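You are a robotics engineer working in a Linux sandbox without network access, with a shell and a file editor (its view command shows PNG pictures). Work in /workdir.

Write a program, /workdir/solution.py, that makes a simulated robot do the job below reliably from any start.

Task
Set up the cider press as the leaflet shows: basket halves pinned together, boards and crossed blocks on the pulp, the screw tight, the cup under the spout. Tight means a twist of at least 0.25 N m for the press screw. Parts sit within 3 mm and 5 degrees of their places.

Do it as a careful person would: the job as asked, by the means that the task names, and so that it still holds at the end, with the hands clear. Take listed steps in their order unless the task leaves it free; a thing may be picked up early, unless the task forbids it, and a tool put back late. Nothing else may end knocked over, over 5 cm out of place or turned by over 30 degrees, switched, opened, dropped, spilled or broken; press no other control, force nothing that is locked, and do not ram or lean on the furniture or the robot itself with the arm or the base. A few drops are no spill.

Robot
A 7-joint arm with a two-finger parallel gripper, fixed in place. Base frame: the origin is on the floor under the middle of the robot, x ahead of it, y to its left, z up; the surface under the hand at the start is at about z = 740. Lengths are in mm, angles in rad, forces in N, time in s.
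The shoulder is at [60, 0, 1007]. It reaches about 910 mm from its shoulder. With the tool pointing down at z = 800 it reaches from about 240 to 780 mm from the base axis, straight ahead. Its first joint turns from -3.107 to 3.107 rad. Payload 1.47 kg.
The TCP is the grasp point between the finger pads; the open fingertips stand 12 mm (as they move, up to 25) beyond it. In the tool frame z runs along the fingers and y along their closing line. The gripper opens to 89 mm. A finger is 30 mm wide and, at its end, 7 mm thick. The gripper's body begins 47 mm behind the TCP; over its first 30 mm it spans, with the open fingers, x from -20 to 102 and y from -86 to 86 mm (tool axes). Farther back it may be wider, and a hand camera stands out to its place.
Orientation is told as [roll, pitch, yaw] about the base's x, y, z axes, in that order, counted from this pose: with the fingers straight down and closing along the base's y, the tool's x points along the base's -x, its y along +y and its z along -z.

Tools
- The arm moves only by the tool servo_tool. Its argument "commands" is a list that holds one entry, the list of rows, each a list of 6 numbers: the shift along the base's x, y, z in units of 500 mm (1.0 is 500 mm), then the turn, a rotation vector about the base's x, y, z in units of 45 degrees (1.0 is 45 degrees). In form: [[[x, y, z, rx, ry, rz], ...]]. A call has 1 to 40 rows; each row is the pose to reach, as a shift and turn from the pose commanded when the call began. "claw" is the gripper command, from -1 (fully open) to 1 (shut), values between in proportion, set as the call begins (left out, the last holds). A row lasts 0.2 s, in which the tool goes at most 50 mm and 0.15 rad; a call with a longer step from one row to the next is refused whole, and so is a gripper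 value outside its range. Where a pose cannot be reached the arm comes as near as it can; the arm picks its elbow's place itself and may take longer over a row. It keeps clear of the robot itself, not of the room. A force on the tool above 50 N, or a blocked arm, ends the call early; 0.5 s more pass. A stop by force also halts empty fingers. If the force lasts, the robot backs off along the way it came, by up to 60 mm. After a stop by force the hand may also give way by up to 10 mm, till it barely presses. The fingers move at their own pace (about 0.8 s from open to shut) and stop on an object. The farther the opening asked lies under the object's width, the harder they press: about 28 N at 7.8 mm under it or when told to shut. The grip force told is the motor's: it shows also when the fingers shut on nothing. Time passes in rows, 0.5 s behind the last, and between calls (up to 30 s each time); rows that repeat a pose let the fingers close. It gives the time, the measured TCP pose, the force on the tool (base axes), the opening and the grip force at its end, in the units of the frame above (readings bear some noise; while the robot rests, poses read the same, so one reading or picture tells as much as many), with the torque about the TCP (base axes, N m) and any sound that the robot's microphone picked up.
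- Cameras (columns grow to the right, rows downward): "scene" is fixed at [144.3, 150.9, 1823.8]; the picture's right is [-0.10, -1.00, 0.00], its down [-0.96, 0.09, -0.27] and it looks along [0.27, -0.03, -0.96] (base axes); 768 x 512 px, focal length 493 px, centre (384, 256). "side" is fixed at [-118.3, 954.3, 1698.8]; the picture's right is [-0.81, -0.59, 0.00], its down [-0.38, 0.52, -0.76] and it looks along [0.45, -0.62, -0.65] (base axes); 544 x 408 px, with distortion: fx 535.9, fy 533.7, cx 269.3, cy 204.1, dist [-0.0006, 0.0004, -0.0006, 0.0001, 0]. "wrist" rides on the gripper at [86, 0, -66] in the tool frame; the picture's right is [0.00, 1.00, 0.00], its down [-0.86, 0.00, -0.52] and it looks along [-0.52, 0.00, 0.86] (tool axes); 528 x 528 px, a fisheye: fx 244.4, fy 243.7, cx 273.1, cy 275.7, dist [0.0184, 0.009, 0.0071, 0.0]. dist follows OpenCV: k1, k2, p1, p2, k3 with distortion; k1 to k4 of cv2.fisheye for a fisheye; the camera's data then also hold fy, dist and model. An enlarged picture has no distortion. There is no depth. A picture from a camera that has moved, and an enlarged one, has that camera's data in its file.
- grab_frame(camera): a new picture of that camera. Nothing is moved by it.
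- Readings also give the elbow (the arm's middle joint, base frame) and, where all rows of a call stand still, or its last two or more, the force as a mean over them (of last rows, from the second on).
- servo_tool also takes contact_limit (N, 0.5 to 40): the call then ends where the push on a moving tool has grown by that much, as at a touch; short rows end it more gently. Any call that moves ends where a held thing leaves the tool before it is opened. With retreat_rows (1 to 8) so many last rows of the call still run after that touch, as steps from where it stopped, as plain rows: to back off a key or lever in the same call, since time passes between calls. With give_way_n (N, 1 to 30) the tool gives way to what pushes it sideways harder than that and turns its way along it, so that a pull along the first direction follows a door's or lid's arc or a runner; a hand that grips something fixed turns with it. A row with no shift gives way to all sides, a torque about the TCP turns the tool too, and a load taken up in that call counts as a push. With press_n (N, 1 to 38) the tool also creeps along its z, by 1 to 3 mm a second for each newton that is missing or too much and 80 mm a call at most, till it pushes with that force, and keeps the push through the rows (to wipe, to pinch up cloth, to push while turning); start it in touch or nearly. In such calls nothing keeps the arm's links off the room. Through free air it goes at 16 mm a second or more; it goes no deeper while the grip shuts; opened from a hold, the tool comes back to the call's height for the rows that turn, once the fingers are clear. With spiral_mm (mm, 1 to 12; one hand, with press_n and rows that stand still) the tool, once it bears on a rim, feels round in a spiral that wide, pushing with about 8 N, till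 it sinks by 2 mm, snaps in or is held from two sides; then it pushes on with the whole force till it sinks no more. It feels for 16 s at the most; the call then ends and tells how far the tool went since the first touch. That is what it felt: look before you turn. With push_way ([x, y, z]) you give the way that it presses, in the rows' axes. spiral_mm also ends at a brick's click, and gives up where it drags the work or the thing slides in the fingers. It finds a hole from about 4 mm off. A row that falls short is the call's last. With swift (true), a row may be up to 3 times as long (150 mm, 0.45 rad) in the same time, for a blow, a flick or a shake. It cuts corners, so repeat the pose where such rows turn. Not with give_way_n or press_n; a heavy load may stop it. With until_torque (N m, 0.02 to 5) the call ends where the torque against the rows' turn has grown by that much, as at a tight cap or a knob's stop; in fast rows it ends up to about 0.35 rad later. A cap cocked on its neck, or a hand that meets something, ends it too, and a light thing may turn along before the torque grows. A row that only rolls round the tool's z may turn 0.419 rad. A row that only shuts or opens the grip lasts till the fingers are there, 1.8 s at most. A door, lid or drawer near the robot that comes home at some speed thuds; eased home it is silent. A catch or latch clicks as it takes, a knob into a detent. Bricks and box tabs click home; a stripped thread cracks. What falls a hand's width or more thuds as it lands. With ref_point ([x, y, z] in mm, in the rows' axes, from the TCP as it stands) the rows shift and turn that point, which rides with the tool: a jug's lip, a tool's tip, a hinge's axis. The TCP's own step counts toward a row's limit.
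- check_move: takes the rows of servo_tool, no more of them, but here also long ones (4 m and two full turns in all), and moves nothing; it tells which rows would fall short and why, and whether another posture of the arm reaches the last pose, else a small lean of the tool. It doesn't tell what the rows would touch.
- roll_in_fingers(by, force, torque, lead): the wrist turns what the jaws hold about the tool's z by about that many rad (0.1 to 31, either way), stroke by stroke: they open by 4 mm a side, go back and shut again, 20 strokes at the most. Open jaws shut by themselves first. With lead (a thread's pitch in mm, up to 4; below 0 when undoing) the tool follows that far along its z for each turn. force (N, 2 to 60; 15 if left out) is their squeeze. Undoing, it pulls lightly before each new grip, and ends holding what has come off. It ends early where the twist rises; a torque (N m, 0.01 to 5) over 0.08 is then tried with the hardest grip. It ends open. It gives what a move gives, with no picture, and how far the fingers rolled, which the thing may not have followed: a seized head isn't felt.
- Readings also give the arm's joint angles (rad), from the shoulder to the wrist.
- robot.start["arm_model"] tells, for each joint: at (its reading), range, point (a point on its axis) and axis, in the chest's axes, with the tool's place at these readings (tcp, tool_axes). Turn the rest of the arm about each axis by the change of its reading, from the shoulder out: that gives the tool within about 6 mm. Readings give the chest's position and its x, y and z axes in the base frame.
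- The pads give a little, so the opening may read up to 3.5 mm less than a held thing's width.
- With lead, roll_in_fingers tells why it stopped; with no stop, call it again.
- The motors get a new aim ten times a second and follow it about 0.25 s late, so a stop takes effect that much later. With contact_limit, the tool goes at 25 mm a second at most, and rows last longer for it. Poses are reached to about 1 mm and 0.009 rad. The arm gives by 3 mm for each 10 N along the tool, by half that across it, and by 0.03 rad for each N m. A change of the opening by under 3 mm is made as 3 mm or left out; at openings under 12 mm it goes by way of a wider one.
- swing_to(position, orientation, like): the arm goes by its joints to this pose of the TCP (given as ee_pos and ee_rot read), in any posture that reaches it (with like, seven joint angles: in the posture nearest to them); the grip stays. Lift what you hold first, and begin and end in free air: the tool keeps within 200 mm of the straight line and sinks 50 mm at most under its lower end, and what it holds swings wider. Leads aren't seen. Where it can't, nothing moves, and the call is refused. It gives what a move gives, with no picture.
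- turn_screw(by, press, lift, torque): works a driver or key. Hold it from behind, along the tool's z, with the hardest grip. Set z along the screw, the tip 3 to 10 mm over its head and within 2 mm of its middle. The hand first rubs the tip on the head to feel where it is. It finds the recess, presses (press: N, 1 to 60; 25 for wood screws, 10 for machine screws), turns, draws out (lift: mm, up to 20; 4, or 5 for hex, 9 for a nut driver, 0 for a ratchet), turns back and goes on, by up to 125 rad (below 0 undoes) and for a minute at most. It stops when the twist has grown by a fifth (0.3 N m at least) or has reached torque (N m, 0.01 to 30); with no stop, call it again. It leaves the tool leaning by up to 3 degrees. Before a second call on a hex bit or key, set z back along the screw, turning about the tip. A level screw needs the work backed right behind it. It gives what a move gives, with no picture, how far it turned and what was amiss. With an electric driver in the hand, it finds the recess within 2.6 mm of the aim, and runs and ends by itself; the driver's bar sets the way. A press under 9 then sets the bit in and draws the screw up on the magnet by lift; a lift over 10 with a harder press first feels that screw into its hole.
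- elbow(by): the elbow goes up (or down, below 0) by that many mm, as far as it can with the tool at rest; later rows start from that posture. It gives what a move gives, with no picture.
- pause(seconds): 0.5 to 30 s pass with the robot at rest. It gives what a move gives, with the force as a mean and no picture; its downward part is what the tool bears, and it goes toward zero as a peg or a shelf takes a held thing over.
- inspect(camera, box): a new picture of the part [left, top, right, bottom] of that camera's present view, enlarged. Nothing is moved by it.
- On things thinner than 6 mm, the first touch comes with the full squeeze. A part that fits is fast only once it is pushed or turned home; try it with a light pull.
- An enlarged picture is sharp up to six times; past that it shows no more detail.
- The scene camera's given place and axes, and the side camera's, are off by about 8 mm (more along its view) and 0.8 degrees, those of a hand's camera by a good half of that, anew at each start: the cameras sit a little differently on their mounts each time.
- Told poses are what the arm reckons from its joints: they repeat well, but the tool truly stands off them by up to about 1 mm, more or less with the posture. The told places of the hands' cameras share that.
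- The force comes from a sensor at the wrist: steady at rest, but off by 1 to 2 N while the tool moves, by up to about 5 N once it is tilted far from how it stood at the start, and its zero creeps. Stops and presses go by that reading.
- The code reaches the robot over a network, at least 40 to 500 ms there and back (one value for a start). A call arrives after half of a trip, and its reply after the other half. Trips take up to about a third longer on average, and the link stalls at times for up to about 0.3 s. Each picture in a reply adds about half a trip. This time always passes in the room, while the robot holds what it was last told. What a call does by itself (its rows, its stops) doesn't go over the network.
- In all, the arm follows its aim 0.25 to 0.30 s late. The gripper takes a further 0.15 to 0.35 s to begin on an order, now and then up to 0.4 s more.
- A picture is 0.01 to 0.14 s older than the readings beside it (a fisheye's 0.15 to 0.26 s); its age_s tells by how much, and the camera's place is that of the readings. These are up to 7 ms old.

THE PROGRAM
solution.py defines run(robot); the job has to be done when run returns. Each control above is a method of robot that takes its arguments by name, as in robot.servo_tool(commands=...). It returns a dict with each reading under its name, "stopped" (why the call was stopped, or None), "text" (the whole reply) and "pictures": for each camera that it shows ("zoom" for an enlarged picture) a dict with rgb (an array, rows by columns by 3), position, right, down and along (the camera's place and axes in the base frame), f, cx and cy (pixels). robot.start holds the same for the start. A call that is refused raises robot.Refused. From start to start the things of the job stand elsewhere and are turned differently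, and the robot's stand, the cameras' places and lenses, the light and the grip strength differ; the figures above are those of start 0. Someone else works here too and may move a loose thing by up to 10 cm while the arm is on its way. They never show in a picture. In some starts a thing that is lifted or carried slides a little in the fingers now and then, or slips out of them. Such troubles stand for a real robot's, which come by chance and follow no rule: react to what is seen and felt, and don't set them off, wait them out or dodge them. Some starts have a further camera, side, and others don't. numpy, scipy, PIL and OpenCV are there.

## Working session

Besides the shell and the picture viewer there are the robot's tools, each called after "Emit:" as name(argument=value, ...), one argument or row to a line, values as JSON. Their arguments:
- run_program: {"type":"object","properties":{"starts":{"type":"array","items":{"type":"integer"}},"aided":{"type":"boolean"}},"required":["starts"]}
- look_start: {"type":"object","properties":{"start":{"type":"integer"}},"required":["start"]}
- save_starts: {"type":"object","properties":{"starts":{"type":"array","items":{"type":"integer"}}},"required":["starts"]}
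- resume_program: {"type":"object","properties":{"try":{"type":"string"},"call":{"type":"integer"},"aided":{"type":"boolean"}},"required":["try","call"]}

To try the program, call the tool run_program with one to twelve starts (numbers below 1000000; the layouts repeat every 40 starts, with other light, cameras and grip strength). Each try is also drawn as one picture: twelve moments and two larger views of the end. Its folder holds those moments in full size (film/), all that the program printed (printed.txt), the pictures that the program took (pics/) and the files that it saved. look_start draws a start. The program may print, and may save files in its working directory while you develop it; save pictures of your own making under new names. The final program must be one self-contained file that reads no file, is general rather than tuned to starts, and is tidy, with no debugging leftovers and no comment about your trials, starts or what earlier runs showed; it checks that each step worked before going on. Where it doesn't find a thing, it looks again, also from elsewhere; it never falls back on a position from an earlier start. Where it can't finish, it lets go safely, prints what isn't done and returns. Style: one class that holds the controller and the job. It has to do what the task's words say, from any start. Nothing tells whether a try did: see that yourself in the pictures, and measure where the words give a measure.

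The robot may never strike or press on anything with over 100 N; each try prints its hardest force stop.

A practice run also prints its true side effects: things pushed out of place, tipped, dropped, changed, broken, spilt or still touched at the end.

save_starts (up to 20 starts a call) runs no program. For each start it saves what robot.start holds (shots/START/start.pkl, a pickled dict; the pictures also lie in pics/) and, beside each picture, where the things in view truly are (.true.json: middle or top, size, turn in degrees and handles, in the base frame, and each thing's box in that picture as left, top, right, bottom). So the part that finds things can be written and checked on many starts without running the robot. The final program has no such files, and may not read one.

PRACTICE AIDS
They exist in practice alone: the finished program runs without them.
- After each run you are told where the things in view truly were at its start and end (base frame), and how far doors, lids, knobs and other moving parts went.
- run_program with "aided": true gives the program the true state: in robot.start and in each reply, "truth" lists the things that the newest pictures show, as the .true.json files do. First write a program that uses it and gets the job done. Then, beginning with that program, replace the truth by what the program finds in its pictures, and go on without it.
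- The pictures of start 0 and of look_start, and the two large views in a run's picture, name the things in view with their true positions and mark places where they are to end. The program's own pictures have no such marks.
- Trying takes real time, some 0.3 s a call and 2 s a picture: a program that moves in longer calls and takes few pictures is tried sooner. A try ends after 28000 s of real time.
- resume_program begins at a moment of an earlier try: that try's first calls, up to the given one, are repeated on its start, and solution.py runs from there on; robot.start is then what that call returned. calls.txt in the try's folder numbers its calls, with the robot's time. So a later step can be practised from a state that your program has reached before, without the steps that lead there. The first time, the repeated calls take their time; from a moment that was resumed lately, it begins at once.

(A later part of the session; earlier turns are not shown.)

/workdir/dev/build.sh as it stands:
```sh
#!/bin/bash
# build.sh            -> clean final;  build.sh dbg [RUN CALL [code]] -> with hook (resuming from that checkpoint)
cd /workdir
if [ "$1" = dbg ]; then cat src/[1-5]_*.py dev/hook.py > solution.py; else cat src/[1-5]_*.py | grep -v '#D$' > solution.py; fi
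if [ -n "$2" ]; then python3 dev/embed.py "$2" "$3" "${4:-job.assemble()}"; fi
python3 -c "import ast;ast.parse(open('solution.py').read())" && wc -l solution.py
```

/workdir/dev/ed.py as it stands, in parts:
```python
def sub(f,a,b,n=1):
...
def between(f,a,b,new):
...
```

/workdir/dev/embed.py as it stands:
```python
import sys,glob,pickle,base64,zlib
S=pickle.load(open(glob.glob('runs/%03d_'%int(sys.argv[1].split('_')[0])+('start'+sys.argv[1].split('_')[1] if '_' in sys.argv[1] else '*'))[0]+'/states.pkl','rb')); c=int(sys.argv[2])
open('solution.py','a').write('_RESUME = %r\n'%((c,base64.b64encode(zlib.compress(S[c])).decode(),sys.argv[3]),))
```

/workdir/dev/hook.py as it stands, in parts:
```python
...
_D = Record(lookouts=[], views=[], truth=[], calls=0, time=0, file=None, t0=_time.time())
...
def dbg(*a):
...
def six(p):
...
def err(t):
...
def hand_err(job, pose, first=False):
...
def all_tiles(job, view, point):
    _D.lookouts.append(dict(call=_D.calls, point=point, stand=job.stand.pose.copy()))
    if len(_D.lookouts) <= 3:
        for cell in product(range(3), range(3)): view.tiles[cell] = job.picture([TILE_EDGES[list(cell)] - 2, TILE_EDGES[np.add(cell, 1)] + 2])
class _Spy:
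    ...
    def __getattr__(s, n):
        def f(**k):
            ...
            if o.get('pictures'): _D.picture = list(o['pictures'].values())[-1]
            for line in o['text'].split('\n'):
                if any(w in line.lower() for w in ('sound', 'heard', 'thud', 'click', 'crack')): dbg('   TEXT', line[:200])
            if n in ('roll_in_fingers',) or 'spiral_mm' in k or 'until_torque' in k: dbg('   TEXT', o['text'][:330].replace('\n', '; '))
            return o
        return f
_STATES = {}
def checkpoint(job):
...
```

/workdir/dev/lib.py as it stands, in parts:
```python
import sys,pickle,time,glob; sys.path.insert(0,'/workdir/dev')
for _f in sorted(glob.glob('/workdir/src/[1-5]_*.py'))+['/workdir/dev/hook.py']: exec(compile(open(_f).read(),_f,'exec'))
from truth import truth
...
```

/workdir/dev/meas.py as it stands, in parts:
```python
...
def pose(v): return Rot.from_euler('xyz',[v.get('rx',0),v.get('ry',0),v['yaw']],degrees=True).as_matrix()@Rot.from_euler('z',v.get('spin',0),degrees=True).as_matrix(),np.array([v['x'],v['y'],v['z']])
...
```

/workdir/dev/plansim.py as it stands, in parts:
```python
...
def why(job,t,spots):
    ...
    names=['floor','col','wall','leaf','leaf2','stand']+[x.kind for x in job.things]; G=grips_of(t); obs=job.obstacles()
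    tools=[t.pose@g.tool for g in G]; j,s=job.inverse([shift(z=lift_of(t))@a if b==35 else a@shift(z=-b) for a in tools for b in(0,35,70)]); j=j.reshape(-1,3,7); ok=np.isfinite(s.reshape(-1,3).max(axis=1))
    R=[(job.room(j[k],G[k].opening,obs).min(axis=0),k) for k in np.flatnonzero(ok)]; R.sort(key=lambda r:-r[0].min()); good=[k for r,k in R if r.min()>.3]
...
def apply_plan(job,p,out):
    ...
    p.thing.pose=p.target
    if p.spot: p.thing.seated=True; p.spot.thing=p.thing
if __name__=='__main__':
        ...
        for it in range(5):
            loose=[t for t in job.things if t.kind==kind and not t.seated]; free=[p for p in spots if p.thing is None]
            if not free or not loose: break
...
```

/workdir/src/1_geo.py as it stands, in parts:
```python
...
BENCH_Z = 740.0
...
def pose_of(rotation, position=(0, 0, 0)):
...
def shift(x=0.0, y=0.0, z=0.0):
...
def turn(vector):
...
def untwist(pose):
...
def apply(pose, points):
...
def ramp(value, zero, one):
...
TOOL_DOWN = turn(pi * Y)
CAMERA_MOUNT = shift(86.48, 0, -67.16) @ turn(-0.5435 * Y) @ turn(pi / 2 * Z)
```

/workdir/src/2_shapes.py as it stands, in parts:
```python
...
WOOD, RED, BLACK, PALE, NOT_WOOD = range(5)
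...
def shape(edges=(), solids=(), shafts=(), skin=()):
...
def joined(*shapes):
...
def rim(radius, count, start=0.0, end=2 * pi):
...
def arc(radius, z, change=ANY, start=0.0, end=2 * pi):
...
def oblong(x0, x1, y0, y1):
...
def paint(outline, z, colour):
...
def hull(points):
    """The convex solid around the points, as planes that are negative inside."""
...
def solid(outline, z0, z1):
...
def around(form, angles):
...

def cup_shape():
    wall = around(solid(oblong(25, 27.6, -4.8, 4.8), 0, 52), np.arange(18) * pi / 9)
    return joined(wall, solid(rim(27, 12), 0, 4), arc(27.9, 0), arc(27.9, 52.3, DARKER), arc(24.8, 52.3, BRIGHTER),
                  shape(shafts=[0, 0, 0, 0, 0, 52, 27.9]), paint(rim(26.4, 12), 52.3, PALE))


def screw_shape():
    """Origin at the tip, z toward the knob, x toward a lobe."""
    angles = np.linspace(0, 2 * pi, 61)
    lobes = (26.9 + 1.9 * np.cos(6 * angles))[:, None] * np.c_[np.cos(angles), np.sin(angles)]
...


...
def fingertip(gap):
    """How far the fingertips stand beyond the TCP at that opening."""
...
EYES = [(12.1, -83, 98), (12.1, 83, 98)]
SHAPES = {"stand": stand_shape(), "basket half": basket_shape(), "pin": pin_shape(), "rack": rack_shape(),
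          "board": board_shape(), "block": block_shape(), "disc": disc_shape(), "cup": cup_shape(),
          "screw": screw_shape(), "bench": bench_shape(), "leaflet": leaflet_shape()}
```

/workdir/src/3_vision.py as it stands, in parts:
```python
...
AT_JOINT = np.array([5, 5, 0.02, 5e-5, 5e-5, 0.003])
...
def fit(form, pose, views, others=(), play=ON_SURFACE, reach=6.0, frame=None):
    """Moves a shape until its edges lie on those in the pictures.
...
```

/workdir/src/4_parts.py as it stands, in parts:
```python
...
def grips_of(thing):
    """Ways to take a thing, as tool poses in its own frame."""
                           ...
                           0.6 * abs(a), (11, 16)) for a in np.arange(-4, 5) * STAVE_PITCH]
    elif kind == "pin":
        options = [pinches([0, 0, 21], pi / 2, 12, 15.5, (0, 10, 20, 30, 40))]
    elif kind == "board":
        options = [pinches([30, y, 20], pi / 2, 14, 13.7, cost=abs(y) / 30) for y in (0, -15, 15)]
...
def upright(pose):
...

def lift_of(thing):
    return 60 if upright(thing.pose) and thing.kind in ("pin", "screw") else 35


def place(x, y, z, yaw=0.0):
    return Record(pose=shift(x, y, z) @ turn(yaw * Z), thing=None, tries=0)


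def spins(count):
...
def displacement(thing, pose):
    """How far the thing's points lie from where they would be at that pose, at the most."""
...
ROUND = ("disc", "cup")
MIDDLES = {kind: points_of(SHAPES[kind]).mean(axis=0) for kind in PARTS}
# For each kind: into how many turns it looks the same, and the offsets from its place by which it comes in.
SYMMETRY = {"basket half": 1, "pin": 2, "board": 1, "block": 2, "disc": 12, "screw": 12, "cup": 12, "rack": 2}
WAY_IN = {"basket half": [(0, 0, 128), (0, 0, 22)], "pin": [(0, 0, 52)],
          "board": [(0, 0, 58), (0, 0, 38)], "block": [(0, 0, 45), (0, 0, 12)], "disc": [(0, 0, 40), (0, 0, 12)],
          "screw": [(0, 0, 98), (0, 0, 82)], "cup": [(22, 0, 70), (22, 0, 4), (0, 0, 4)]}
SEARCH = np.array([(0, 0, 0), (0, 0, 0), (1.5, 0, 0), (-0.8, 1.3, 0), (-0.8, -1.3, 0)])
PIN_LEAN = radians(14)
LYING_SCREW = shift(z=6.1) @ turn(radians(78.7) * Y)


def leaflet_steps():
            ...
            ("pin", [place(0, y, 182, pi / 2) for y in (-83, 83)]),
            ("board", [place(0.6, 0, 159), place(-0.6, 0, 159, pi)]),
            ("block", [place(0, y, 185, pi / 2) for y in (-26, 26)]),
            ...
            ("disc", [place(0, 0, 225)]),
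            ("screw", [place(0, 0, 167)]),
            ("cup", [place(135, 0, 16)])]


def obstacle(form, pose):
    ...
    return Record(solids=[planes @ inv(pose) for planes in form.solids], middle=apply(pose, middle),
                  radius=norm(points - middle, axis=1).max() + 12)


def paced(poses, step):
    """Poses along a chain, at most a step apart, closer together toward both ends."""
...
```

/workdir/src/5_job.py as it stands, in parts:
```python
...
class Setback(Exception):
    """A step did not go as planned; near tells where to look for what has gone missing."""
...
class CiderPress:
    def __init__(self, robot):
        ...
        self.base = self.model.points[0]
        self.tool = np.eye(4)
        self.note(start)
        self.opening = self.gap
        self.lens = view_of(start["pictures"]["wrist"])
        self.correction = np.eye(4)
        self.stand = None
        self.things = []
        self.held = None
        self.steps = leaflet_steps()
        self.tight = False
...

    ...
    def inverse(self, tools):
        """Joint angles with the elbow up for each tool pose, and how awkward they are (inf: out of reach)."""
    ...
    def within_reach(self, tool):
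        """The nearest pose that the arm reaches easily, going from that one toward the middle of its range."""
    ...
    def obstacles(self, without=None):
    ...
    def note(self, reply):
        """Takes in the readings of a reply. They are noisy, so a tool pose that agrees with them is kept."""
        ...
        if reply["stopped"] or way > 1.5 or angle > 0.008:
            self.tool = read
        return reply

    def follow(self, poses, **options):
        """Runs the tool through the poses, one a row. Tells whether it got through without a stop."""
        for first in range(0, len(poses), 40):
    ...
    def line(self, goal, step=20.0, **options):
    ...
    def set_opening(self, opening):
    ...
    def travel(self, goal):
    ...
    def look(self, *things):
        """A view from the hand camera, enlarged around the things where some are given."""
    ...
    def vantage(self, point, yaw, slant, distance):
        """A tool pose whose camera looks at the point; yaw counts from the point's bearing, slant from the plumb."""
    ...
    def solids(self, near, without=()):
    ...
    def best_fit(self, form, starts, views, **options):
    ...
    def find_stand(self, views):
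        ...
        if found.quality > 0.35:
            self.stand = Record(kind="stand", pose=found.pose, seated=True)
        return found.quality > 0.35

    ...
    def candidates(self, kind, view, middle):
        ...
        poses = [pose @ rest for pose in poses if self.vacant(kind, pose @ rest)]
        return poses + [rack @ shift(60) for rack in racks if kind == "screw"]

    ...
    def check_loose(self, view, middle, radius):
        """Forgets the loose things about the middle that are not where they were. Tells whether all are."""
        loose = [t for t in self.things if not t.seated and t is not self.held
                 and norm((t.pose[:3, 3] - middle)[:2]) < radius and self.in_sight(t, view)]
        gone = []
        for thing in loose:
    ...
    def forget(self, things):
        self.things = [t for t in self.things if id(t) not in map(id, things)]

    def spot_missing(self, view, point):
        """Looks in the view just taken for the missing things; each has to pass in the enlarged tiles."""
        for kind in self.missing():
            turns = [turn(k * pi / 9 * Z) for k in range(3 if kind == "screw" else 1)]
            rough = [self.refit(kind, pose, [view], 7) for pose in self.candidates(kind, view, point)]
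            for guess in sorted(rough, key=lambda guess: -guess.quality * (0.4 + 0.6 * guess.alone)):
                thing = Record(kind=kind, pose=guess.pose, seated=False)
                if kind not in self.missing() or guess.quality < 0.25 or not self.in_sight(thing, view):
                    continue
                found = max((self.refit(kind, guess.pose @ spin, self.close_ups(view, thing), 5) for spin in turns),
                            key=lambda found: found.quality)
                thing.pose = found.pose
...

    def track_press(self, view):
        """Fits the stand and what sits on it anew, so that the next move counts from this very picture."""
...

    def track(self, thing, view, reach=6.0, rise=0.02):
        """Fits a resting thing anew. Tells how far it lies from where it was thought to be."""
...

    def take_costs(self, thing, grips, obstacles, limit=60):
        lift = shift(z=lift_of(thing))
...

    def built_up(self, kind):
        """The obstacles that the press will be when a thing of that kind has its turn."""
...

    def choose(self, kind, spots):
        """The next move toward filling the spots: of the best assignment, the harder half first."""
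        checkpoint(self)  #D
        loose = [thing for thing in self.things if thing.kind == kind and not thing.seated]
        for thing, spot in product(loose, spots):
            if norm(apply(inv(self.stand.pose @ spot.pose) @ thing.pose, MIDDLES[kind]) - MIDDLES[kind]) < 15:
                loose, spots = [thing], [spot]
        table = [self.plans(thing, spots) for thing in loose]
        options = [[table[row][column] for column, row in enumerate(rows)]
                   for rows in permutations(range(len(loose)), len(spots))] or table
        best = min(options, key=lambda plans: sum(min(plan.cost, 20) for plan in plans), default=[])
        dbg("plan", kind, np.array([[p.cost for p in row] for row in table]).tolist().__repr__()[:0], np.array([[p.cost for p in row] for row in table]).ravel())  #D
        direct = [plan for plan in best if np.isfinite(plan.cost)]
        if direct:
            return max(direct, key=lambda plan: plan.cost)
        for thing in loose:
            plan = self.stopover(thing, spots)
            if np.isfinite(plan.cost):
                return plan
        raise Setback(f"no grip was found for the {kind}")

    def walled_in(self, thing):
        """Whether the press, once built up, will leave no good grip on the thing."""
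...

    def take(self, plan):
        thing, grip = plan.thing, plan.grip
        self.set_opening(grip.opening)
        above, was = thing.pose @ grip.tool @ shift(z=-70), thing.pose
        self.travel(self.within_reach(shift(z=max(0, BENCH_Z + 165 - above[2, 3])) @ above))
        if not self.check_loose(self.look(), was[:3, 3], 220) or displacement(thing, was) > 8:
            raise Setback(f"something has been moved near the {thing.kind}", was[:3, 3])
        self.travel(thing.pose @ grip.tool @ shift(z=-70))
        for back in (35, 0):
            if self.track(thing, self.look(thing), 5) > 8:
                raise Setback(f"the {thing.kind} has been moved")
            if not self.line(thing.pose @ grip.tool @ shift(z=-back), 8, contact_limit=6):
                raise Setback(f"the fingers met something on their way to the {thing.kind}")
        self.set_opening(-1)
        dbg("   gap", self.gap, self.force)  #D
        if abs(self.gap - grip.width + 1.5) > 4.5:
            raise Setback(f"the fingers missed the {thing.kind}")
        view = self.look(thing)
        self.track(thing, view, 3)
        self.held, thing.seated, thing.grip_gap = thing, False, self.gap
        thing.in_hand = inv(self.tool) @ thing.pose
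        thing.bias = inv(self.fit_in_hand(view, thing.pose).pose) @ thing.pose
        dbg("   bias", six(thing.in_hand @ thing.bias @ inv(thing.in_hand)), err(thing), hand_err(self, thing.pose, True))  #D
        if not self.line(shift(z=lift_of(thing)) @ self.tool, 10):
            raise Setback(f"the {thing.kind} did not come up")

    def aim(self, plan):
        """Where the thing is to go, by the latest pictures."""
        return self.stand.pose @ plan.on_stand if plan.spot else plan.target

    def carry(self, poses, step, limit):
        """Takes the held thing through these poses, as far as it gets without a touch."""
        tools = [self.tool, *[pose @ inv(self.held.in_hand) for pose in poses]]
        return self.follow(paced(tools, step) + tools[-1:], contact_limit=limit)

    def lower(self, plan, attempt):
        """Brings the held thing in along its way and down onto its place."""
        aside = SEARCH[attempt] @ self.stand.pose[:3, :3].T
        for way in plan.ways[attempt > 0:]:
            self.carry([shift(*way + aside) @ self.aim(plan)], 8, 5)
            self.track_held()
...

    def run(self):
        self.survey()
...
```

```bash
cd /workdir/dev && python3 - <<'EOF1'
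from ed import *
between('2','def cup_shape():','def screw_shape():','''def cup_shape():
    wall = around(hull([[r, y, z] for r, z in ((23, 0), (24.8, 0), (24.8, 52), (27, 52)) for y in (-4.6, 4.6)]),
                  np.arange(18) * pi / 9)
    flanks = [[0, 0, z, 0, 0, z + 12, 25.85 + 0.042 * z] for z in (3, 15, 27, 39)]
    return joined(wall, solid(rim(25, 12), 0, 4), arc(25.7, 1.2), arc(27.8, 52.6), arc(24.7, 52.6),
                  shape(shafts=flanks), paint(rim(26.4, 12), 52.6, PALE))


''')
sub('4','radius=norm(points - middle, axis=1).max() + 12)','radius=1.2 * norm(points - middle, axis=1).max() + 8)')
between('4','def lift_of(thing):','def place(','''def prong_side(grip):
    """Toward which end of a pin the camera sits in that grip."""
    return np.copysign(1, (grip.tool @ CAMERA_MOUNT)[1, 3])


''')
between('4','# For each kind: into how many turns','PIN_LEAN','''# For each kind: into how many turns it looks the same, and the offsets from its place by which it comes in.
SYMMETRY = {"basket half": 1, "pin": 2, "board": 1, "block": 2, "disc": 12, "screw": 12, "cup": 12, "rack": 2}
WAY_IN = {"basket half": [(0, 0, 128), (0, 0, 22)], "pin": [(0, 0, 52)],
          "board": [(-2, 0, 58), (-2, 0, 39), (-2, 0, 22), (0.4, 0, 14)], "block": [(0, 0, 45), (0, 0, 12)],
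          "disc": [(0, 0, 40), (0, 0, 12)], "screw": [(0, 0, 103), (0, 0, 87)],
          "cup": [(24, 0, 70), (24, 0, 4), (0, 0, 4)]}
SEARCH = np.array([(0, 0, 0), (0, 0, 0), (0.4, 1.3, 0), (0.4, -1.3, 0), (-1.3, 0, 0), (1.6, 0, 0)])
TOLERANCE = 1.8
TIGHT_TIP = 148.5
''')
sub('4','[place(0.6, 0, 159), place(-0.6, 0, 159, pi)]','[place(0.4, 0, 159), place(-0.4, 0, 159, pi)]')
sub('4','place(0, 0, 167)','place(0, 0, 162)')
sub('5','''            self.tool = read
        return reply
''','''            self.tool = read
        if self.held:
            self.held.pose = self.tool @ self.held.in_hand
        return reply
''')
sub('5','''        self.tool = np.eye(4)
        self.note(start)
''','''        self.tool = np.eye(4)
        self.held = None
        self.note(start)
''')
sub('5','''        self.things = []
        self.held = None
''','''        self.things = []
        self.failed_grips = []
''')
sub('5','self.stand = Record(kind="stand", pose=found.pose, seated=True)','self.stand = Record(kind="stand", pose=found.pose)')
sub('5','''        loose = [t for t in self.things if not t.seated and t is not self.held
                 and norm((t.pose[:3, 3] - middle)[:2]) < radius and self.in_sight(t, view)]
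''','''        loose = [t for t in self.loose() if norm((t.pose[:3, 3] - middle)[:2]) < radius and self.in_sight(t, view)]
''')
sub('5','''        self.things = [t for t in self.things if id(t) not in map(id, things)]
''','''        self.things = [t for t in self.things if id(t) not in map(id, things)]
        for spot in self.spots():
            if id(spot.thing) in map(id, things):
                spot.thing = None

    def spots(self, kind=None):
        return [spot for name, spots in self.steps for spot in spots if kind in (None, name)]

    def loose(self, kind=None):
        """The things that are neither at a place on the press nor in the hand."""
        taken = [self.held, *[spot.thing for spot in self.spots()]]
        return [t for t in self.things if kind in (None, t.kind) and id(t) not in map(id, taken)]
''')
sub('5','thing = Record(kind=kind, pose=guess.pose, seated=False)','thing = Record(kind=kind, pose=guess.pose)')
sub('5','''        if kind == "pin":
            return [rack @ shift(x, 0, 40) for rack in racks for x in (-65, -10)]
''','''        placed = [self.stand.pose @ spot.pose for spot in self.spots(kind) if spot.tries and not spot.thing]
        if kind == "pin":
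            return placed + [rack @ shift(x, 0, 40) for rack in racks for x in (-65, -10)]
''')
sub('5','return poses + [rack @ shift(60)','return placed + poses + [rack @ shift(60)')
between('5','    def track_press(self, view):','    def track(self, thing','''    def check_stand(self, view):
        """Fits the stand in the view, and takes its new place over where it has been pushed."""
        found = fit(SHAPES["stand"], self.stand.pose, [view], self.solids(self.stand.pose, [self.stand]), reach=5)
        dbg("   press", round(found.quality, 2), found.count, six(inv(self.stand.pose) @ found.pose))  #D
        if found.count > 120 and found.quality < 0.4:
            raise Setback("the press is not where it was")
        if found.count > 120 and displacement(self.stand, found.pose) > 5:
            change = found.pose @ inv(self.stand.pose)
            for thing in [self.stand, *[spot.thing for spot in self.spots() if spot.thing]]:
                thing.pose = change @ thing.pose
            raise Setback("the press has been pushed")
        return found.pose

    def review(self):
        """Looks down on the press, and measures against the stand where each part on it lies."""
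        self.set_opening(88)
        self.travel(self.vantage(self.stand.pose[:3, 3] - 20 * self.ahead, pi, 0, 450))
        view = self.look(self.stand, *[spot.thing for spot in self.spots() if spot.thing])
        view.pose = self.stand.pose @ inv(self.check_stand(view)) @ view.pose
        for step, (kind, spots) in enumerate(self.steps):
            for thing in [spot.thing for spot in spots if spot.thing]:
                found = self.refit(kind, thing.pose, [view], 4, [thing])
                if step >= self.begun() or found.quality < .5 or displacement(thing, found.pose) > 1.5: dbg("   review", kind, round(found.quality, 2), found.count, six(inv(thing.pose) @ found.pose), err(Record(kind=kind, pose=found.pose)))  #D
                if found.quality > 0.45:
                    thing.pose = found.pose
                elif step >= self.begun() and kind != "screw":
                    self.forget([thing])
                    raise Setback(f"the {kind} is not in its place", thing.pose[:3, 3])

''')
between('5','    def take_costs(self','    def built_up(','''    def way_out(self, thing):
        """The offsets by which a thing is lifted."""
        if thing.kind == "cup" and norm(apply(inv(self.stand.pose), thing.pose[:3, 3]) - [135, 0, 16]) < 25:
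            return WAY_IN["cup"][::-1] @ self.stand.pose[:3, :3].T
        return np.array([Z * (60 if upright(thing.pose) and thing.kind in ("pin", "screw") else 35)])

    def way_in(self, kind, spot):
        """The offsets by which a thing comes to the spot. A board passes the rim of the basket where that stands."""
        ways = WAY_IN[kind] @ (self.stand.pose @ spot.pose if kind == "board" else self.stand.pose)[:3, :3].T
        for half in self.spots("basket half"):
            if kind == "board" and half.thing and half.pose[0, 0] * spot.pose[0, 0] > 0:
                ways[:-1, :2] += (half.thing.pose - self.stand.pose)[:2, 3]
        return ways

    def take_costs(self, thing, grips, obstacles, limit=60):
        """What each grip costs for taking the thing. A flat view of it is inexact, so a low camera costs more."""
        tools = [thing.pose @ grip.tool for grip in grips]
        paths = [[tool, tool @ shift(z=-35), tool @ shift(z=-70), shift(*self.way_out(thing)[-1]) @ tool]
                 for tool in tools]
        costs = [grip.cost + 1.5 * ramp((tool @ CAMERA_MOUNT - tool)[2, 3], 62, 10)
                 + sum(kind == thing.kind and norm(failed - grip.tool) < 3 for kind, failed in self.failed_grips)
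                 for grip, tool in zip(grips, tools)]
        return self.grip_costs(costs, paths, [g.opening for g in grips], obstacles, limit)

    def best_put(self, thing, grips, costs, targets, ways, spot=None):
        """Of the grips at these costs and the target poses, the best pair for setting the thing down."""
        pairs = list(product(np.flatnonzero(np.isfinite(costs)), targets))
        if not pairs:
            return Record(cost=np.inf)
        paths = [[shift(*way) @ target @ grips[k].tool for way in [0 * Z, 45 * Z, *ways[:2]]] for k, target in pairs]
        if spot and thing.kind == "pin":
            for path, (k, target) in zip(paths, pairs):
                path += [target @ shift(z=z) @ turn(-prong_side(grips[k]) * PIN_LEAN * X) @ grips[k].tool
                         for z in (25, 40)]
        totals = self.grip_costs([costs[k] for k, _ in pairs], paths, [grips[k].opening - 3 for k, _ in pairs],
                                 self.obstacles(thing), 25)
        k, target = pairs[np.argmin(totals)]
        return Record(cost=totals.min(), thing=thing, grip=grips[k], target=target, ways=ways, spot=spot)

    def plans(self, thing, spots, obstacles=None):
        """For each spot on the press, the best way to bring the thing there in one grip."""
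        grips = grips_of(thing)
        costs = self.take_costs(thing, grips, obstacles or self.obstacles())
        return [self.best_put(thing, grips, costs, [self.stand.pose @ spot.pose @ s for s in spins(SYMMETRY[thing.kind])],
                              self.way_in(thing.kind, spot), spot) for spot in spots]

    def place_for(self, thing, spot):
        """The pose at the spot that is the nearest for the thing."""
        target = self.stand.pose @ spot.pose
        if thing.kind in ROUND + ("screw",):
            return target @ turn(untwist(inv(target) @ thing.pose)[5] * Z)
        return min((target @ spin for spin in spins(SYMMETRY[thing.kind])), key=lambda pose: displacement(thing, pose))

    def nudge(self, spot):
        """A plan that lifts the thing at the spot a little and sets it right."""
        thing, grips = spot.thing, grips_of(spot.thing)
        costs = self.take_costs(thing, grips, self.obstacles())
        return self.best_put(thing, grips, costs, [self.place_for(thing, spot)], np.array([4 * Z]), spot)

''')
between('5','    def choose(self, kind, spots):','    def walled_in(','''    def choose(self, kind, spots):
        """The next move toward filling the spots: of the best assignment, the harder half first."""
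        loose = self.loose(kind)
        if not loose:
            raise Setback(f"a {kind} was not found")
        table = [self.plans(thing, spots) for thing in loose]
        options = [[table[row][column] for column, row in enumerate(rows)]
                   for rows in permutations(range(len(loose)), len(spots))] or table
        best = min(options, key=lambda plans: sum(min(plan.cost, 20) for plan in plans))
        direct = [plan for plan in best if np.isfinite(plan.cost)]
        if direct:
            return max(direct, key=lambda plan: plan.cost)
        for thing in loose:
            plan = self.stopover(thing, spots)
            if np.isfinite(plan.cost):
                return plan
        raise Setback(f"no grip was found for the {kind}")

''')
between('5','    def take(self, plan):','    def run(self):','''    def take(self, plan):
        thing, grip, nudging = plan.thing, plan.grip, plan.spot and plan.spot.thing is plan.thing
        self.set_opening(grip.opening)
        above, was = thing.pose @ grip.tool @ shift(z=-70), thing.pose
        if not nudging:
            self.travel(self.within_reach(shift(z=max(0, BENCH_Z + 165 - above[2, 3])) @ above))
            if not self.check_loose(self.look(), was[:3, 3], 220) or displacement(thing, was) > 8:
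                raise Setback(f"something has been moved near the {thing.kind}", was[:3, 3])
        self.travel(thing.pose @ grip.tool @ shift(z=-70))
        for back in (35, 0):
            if self.track(thing, self.look(thing), 5) > 8:
                raise Setback(f"the {thing.kind} has been moved", was[:3, 3])
            if not self.line(thing.pose @ grip.tool @ shift(z=-back), 8, contact_limit=6):
                raise Setback(f"the fingers met something on their way to the {thing.kind}", was[:3, 3])
        if nudging:
            self.track(thing, self.look(thing), 3)
            plan.target = thing.pose @ inv(was) @ plan.target
        self.set_opening(-1)
        if abs(self.gap - grip.width + 1.5) > 4.5:
            raise Setback(f"the fingers missed the {thing.kind}", was[:3, 3])
        view = self.look(thing)
        self.track(thing, view, 3)
        ways = plan.ways if nudging else self.way_out(thing)
        thing.way_back = Record(thing=thing, grip=grip, target=thing.pose, ways=ways[::-1], spot=None)
        self.held, thing.grip_gap, thing.in_hand = thing, self.gap, inv(self.tool) @ thing.pose
        thing.bias = inv(self.fit_in_hand(view, thing.pose).pose) @ thing.pose
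        dbg("   bias", self.gap, six(thing.in_hand @ thing.bias @ inv(thing.in_hand)), err(thing), hand_err(self, thing.pose, True))  #D
        if nudging:
            plan.spot.thing = None
        if not self.carry([shift(*way) @ thing.pose for way in ways], 10, 15):
            raise Setback(f"the {thing.kind} did not come up")

    def carry(self, poses, step, limit):
        """Takes the held thing through these poses, as far as it gets without a touch."""
        tools = [self.tool, *[pose @ inv(self.held.in_hand) for pose in poses]]
        return self.follow(paced(tools, step) + tools[-1:], contact_limit=limit)

    def lower(self, plan, attempt):
        """Brings the held thing in along its way and down onto its place."""
        aside = SEARCH[attempt] @ self.stand.pose[:3, :3].T
        poses = [shift(*way + aside) @ plan.target for way in [*plan.ways, -0.8 * Z]]
        second = min(1, len(plan.ways) - 1)
        self.carry(poses[second:second + 1], 8, 5)
        self.track_held()
        self.carry(poses[second:], 3, 4)

    def insert_pin(self, plan, attempt):
        """Leans the pin, so that the prong under the camera goes in first and draws its eye to the right distance."""
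        target, near, pin = plan.target, prong_side(plan.grip), plan.thing
        self.carry([shift(z=max(0, 36 + (target - pin.pose)[2, 3])) @ pin.pose, target @ shift(0, -26 * near, 40)], 8, 5)
        self.track_held()
        view = self.look(*[Record(kind="pin", pose=target @ shift(x, y, -8)) for x, y in oblong(-16, 16, -16, 16)])
        eyes = []
        for half in (spot.thing for spot in self.spots("basket half")):
            eye = min(EYES, key=lambda eye: norm(apply(half.pose, eye) - target[:3, 3]))
            found = fit(SHAPES[half.kind], half.pose, [view], self.solids(half.pose, [half]), AT_JOINT, 3,
                        shift(*apply(half.pose, eye)))
            dbg("   half", round(found.edges, 2), round(found.colour, 2), found.count, apply(found.pose, eye) - apply(half.pose, eye))  #D
            eyes.append(apply(inv(target) @ (found.pose if found.quality > 0.4 else half.pose), eye))
        back, front = sorted(eyes, key=lambda eye: eye[1])
        plan.target = target @ shift(*(back + front)[:2] / 2) @ turn(np.arctan2(*(front - back)[:2] * [-1, 1]) * Z)
        half_span = norm(front - back) / 2
        dbg("   eyes", back, front)  #D
        target = plan.target @ shift(y=1.2 * (0, 1, -1, 0, 2, -2)[attempt])

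        def prong(side, height, lean):
            return target @ shift(0, side * half_span, height) @ turn(-near * lean * X) @ shift(0, -side * 12, 24)

        if self.carry([prong(near, 12, PIN_LEAN), prong(near, 6, PIN_LEAN)], 8, 4) and \\
                self.carry([prong(near, -2, PIN_LEAN), prong(-near, 24 * np.sin(PIN_LEAN) - 2, PIN_LEAN),
                            prong(-near, -2, 0), prong(-near, -5, 0)], 1.5, 4):
            self.carry([prong(-near, -25.5, 0) @ shift(y=near * np.clip(half_span - 12, -0.5, 0.5))], 3, 6)

    def put(self, plan):
        """Sets the held thing down at its target, and lets go once it is down."""
        thing, start = plan.thing, shift(*plan.ways[0]) @ plan.target
        if displacement(thing, start) > 20:
            self.travel(start @ inv(thing.in_hand))
            self.track_held()
            if plan.spot:
                self.check_stand(self.look())
        for attempt in range(len(SEARCH)):
            (self.insert_pin if plan.spot and thing.kind == "pin" else self.lower)(plan, attempt)
            self.track_held()
            short = (thing.pose - plan.target)[2, 3]
            dbg("   short", round(short, 1), self.force, err(thing))  #D
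            if short < (4.5 if thing.kind == "screw" else 3) and displacement(thing, plan.target) < 9:
                break
        else:
            raise Setback(f"the {thing.kind} did not go down into its place")
        self.release(plan.grip.opening - 3)
        thing.pose = pose_of(plan.target[:3, :3], [*thing.pose[:2, 3], plan.target[2, 3]])
        if plan.spot:
            plan.spot.thing = thing
            plan.spot.tries += 1
        self.line(shift(z=45) @ self.tool, 10)

    def release(self, opening):
        self.held = None
        self.set_opening(opening)

    def carry_out(self, plan):
        dbg("grip", plan.thing.kind, six(plan.grip.tool @ TOOL_DOWN), plan.grip.opening, plan.cost, "to", six(plan.spot.pose if plan.spot else plan.target), "NUDGE %.1f" % displacement(plan.thing, plan.target) if len(plan.ways) == 1 and plan.thing.kind != "pin" else "")  #D
        self.failed_grips.append((plan.thing.kind, plan.grip.tool))
        self.take(plan)
        self.put(plan)
        self.failed_grips.pop()
        if plan.spot:
            self.review()
        else:
            self.track(plan.thing, self.look(plan.thing))

    def tip_height(self, screw):
        """Measures how high the tip of the screw stands on the press."""
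        self.track_turned(screw, self.look(screw))
        return (screw.pose - self.stand.pose)[2, 3]

    def track_turned(self, screw, view):
        """Fits the screw on the axis of the press, whatever its height and its turn."""
        starts = [self.stand.pose @ shift(z=z) @ turn(k * pi / 12 * Z) for z in (149, 155, 162) for k in range(4)]
        found = self.best_fit(SHAPES["screw"], starts, [view], others=self.solids(screw.pose, [screw]),
                              play=np.array([0.5, 0.5, 5, 5e-5, 5e-5, 0.3]), reach=3)
        dbg("   screw", found.quality, six(inv(self.stand.pose) @ found.pose), err(Record(kind="screw", pose=found.pose)))  #D
        if found.quality < 0.45:
            raise Setback("the screw does not stand in the nut")
        screw.pose = found.pose

    def tighten(self, screw):
        """Turns the screw down by its knob until it is tight."""
        grips = [self.stand.pose @ shift(z=106 + fingertip(54)) @ spin @ TOOL_DOWN for spin in spins(24)]
        joints, strain = self.inverse([shift(z=162) @ grip for grip in grips])
        grip = grips[np.argmin(strain + np.abs(joints[:, 6]))]
        self.set_opening(68)
        self.travel(shift(z=195) @ grip)
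        if not self.line(shift(z=self.tip_height(screw)) @ grip, 8, contact_limit=5):
            raise Setback("the fingers met something on their way to the knob")
        for _ in range(4):
            reply = self.note(self.robot.roll_in_fingers(by=31, force=20, torque=0.5, lead=3))
            dbg("   roll", reply["stopped"], reply["fingers rolled"], reply["ee_pos"])  #D
            self.opening = self.gap
            if reply["stopped"]:
                break
        self.line(shift(z=40) @ self.tool, 10)
        self.tight = "torque" in str(reply["stopped"]) and self.tip_height(screw) < TIGHT_TIP + 4
        if not self.tight:
            raise Setback("the screw did not come tight")
        self.review()

    def back_off(self):
        """Frees the hand after a setback: puts what it holds back where it was taken, and rises."""
        if self.held:
            self.carry([shift(z=20) @ self.held.pose], 8, 10)
            self.put(self.held.way_back)
        else:
            self.set_opening(max(self.opening, self.gap + 8 * (self.opening < 0)))
            self.line(self.tool @ shift(z=-35), 8, contact_limit=10)

    def begun(self):
        """The number of the last step that has been begun."""
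        return max([k for k, (_, spots) in enumerate(self.steps) if any(spot.thing for spot in spots)], default=0)

    def next_step(self):
        """Does the next thing that the leaflet asks for. Tells whether there was any."""
        checkpoint(self)  #D
        for step, (kind, spots) in enumerate(self.steps):
            for spot, thing in product(spots, self.loose(kind)):
                if not spot.thing and displacement(thing, self.place_for(thing, spot)) < 12:
                    spot.thing = thing
            for spot in spots:
                if (spot.thing and step >= self.begun() and kind not in ("pin", "screw") and spot.tries < 4
                        and displacement(spot.thing, self.place_for(spot.thing, spot)) > TOLERANCE
                        and np.isfinite((plan := self.nudge(spot)).cost)):
                    self.carry_out(plan)
                    return True
            if free := [spot for spot in spots if not spot.thing]:
                self.carry_out(self.choose(kind, free))
                return True
            if kind == "screw" and not self.tight:
                self.tighten(spots[0].thing)
                return True
        return False

    def assemble(self):
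        setback = None
        for _ in range(8):
            try:
                if setback:
                    self.back_off()
                    self.find_missing(setback.near)
                while self.next_step():
                    pass
                return
            except Setback as trouble:
                dbg("SETBACK", trouble)  #D
                if "not found" in str(trouble): return  #D
                setback = trouble

''')
sub('/workdir/dev/plansim.py','shift(z=lift_of(t))@a','shift(*job.way_out(t)[-1])@a')
sub('/workdir/dev/plansim.py','p.thing.seated=True; ','')
sub('/workdir/dev/plansim.py','[t for t in job.things if t.kind==kind and not t.seated]','job.loose(kind)')
sub('/workdir/dev/hook.py',"            if n in ('roll_in_fingers',) or 'spiral_mm' in k or 'until_torque' in k: dbg('   TEXT', o['text'][:330].replace('\\n', '; '))\n",
"""            for line in o['text'].split('\\n'):
                if line.startswith('hardest') and line != getattr(_D, 'hard', ''): _D.hard = line; dbg('   HARD', line, o['stopped'])
""")
sub('/workdir/dev/hook.py','    if len(_D.lookouts) <= 3:','    if len(_D.lookouts) <= 0:')
EOF1
cd /workdir && dev/build.sh dbg && (timeout 570 python3 dev/plansim.py $(seq 0 2 38) > /tmp/p0.txt & timeout 570 python3 dev/plansim.py $(seq 1 2 39) > /tmp/p1.txt; wait; cat /tmp/p0.txt /tmp/p1.txt | cut -c1-260)
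```

```text
1608 solution.py
0 0 0 10 10 0 0 0 0 blo3.2/15 15 0 scr5.3/80STAGE scr1.9/60 cup4.1/20 t105
2 0 0 0 0 0 0 0 0 0 15 0 scr2.7/60 0 t67
4 15 0 pin3.5/40 10 0 0 0 0 blo3.9/15 0 0 scr1.1/0 15 t72
6 0 0 0 0 0 0 0 0 0 15 0 scr5.6/20 0 t72
8 15 30 0 0 0 0 0 0 15 15 0 scr1.6/40 0 t57
10 15 15 20 10 0 0 0 0 30 15 0 scr4.6/80STAGE scr1.4/20 0 t78
12 30 30 pin3.6/30 20 boa4.7/15 15 15 0 30 15 15 scr2.6/15 0 t61
1 15 15 pin3.9/30 0 0 0 0 0 15 15 0 scr1.1/0 0 t68
3 15 15 pin3.8/40 0 0 0 0 0 0 15 0 scr1.6/0 0 t70
5 0 0 pin5.1/40 0 0 0 0 0 blo3.7/15 15 0 scr1.1/0 0 t78
7 bas3.7/40 bas3.3/40 10 10 0 0 0 0 15 15 0 scr5.5/80STAGE scr1.9/60 0 t78
9 bas3.5/40 15 pin3.5/30 10 15 0 0 0 15 0 0 scr1.9/15 0 t58
11 0 0 0 0 0 0 0 0 blo3.3/15 blo3.3/15 0 scr7.7/90STAGE scr1.9/60 0 t96
13 30 0 10 10 0 0 0 0 0 15 0 scr5.4/90STAGE scr2.2/60 0 t88
```

```bash
cd /workdir; wc -l src/*; ls dev; ls | head -50
```

```text
   72 src/1_geo.py
  247 src/2_shapes.py
  258 src/3_vision.py
  118 src/4_parts.py
  844 src/5_job.py
 1539 total
base0.py
build.sh
cam.py
ed.py
embed.py
final.py
fix0.npy
hook.py
lib.py
log.sh
meas.py
montage.py
pfit.py
plansim.py
show.py
stats.py
truth.py
tv.py
world.py
worlds.pkl
dev
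pics
runs
shots
solution.py
src
start0
```

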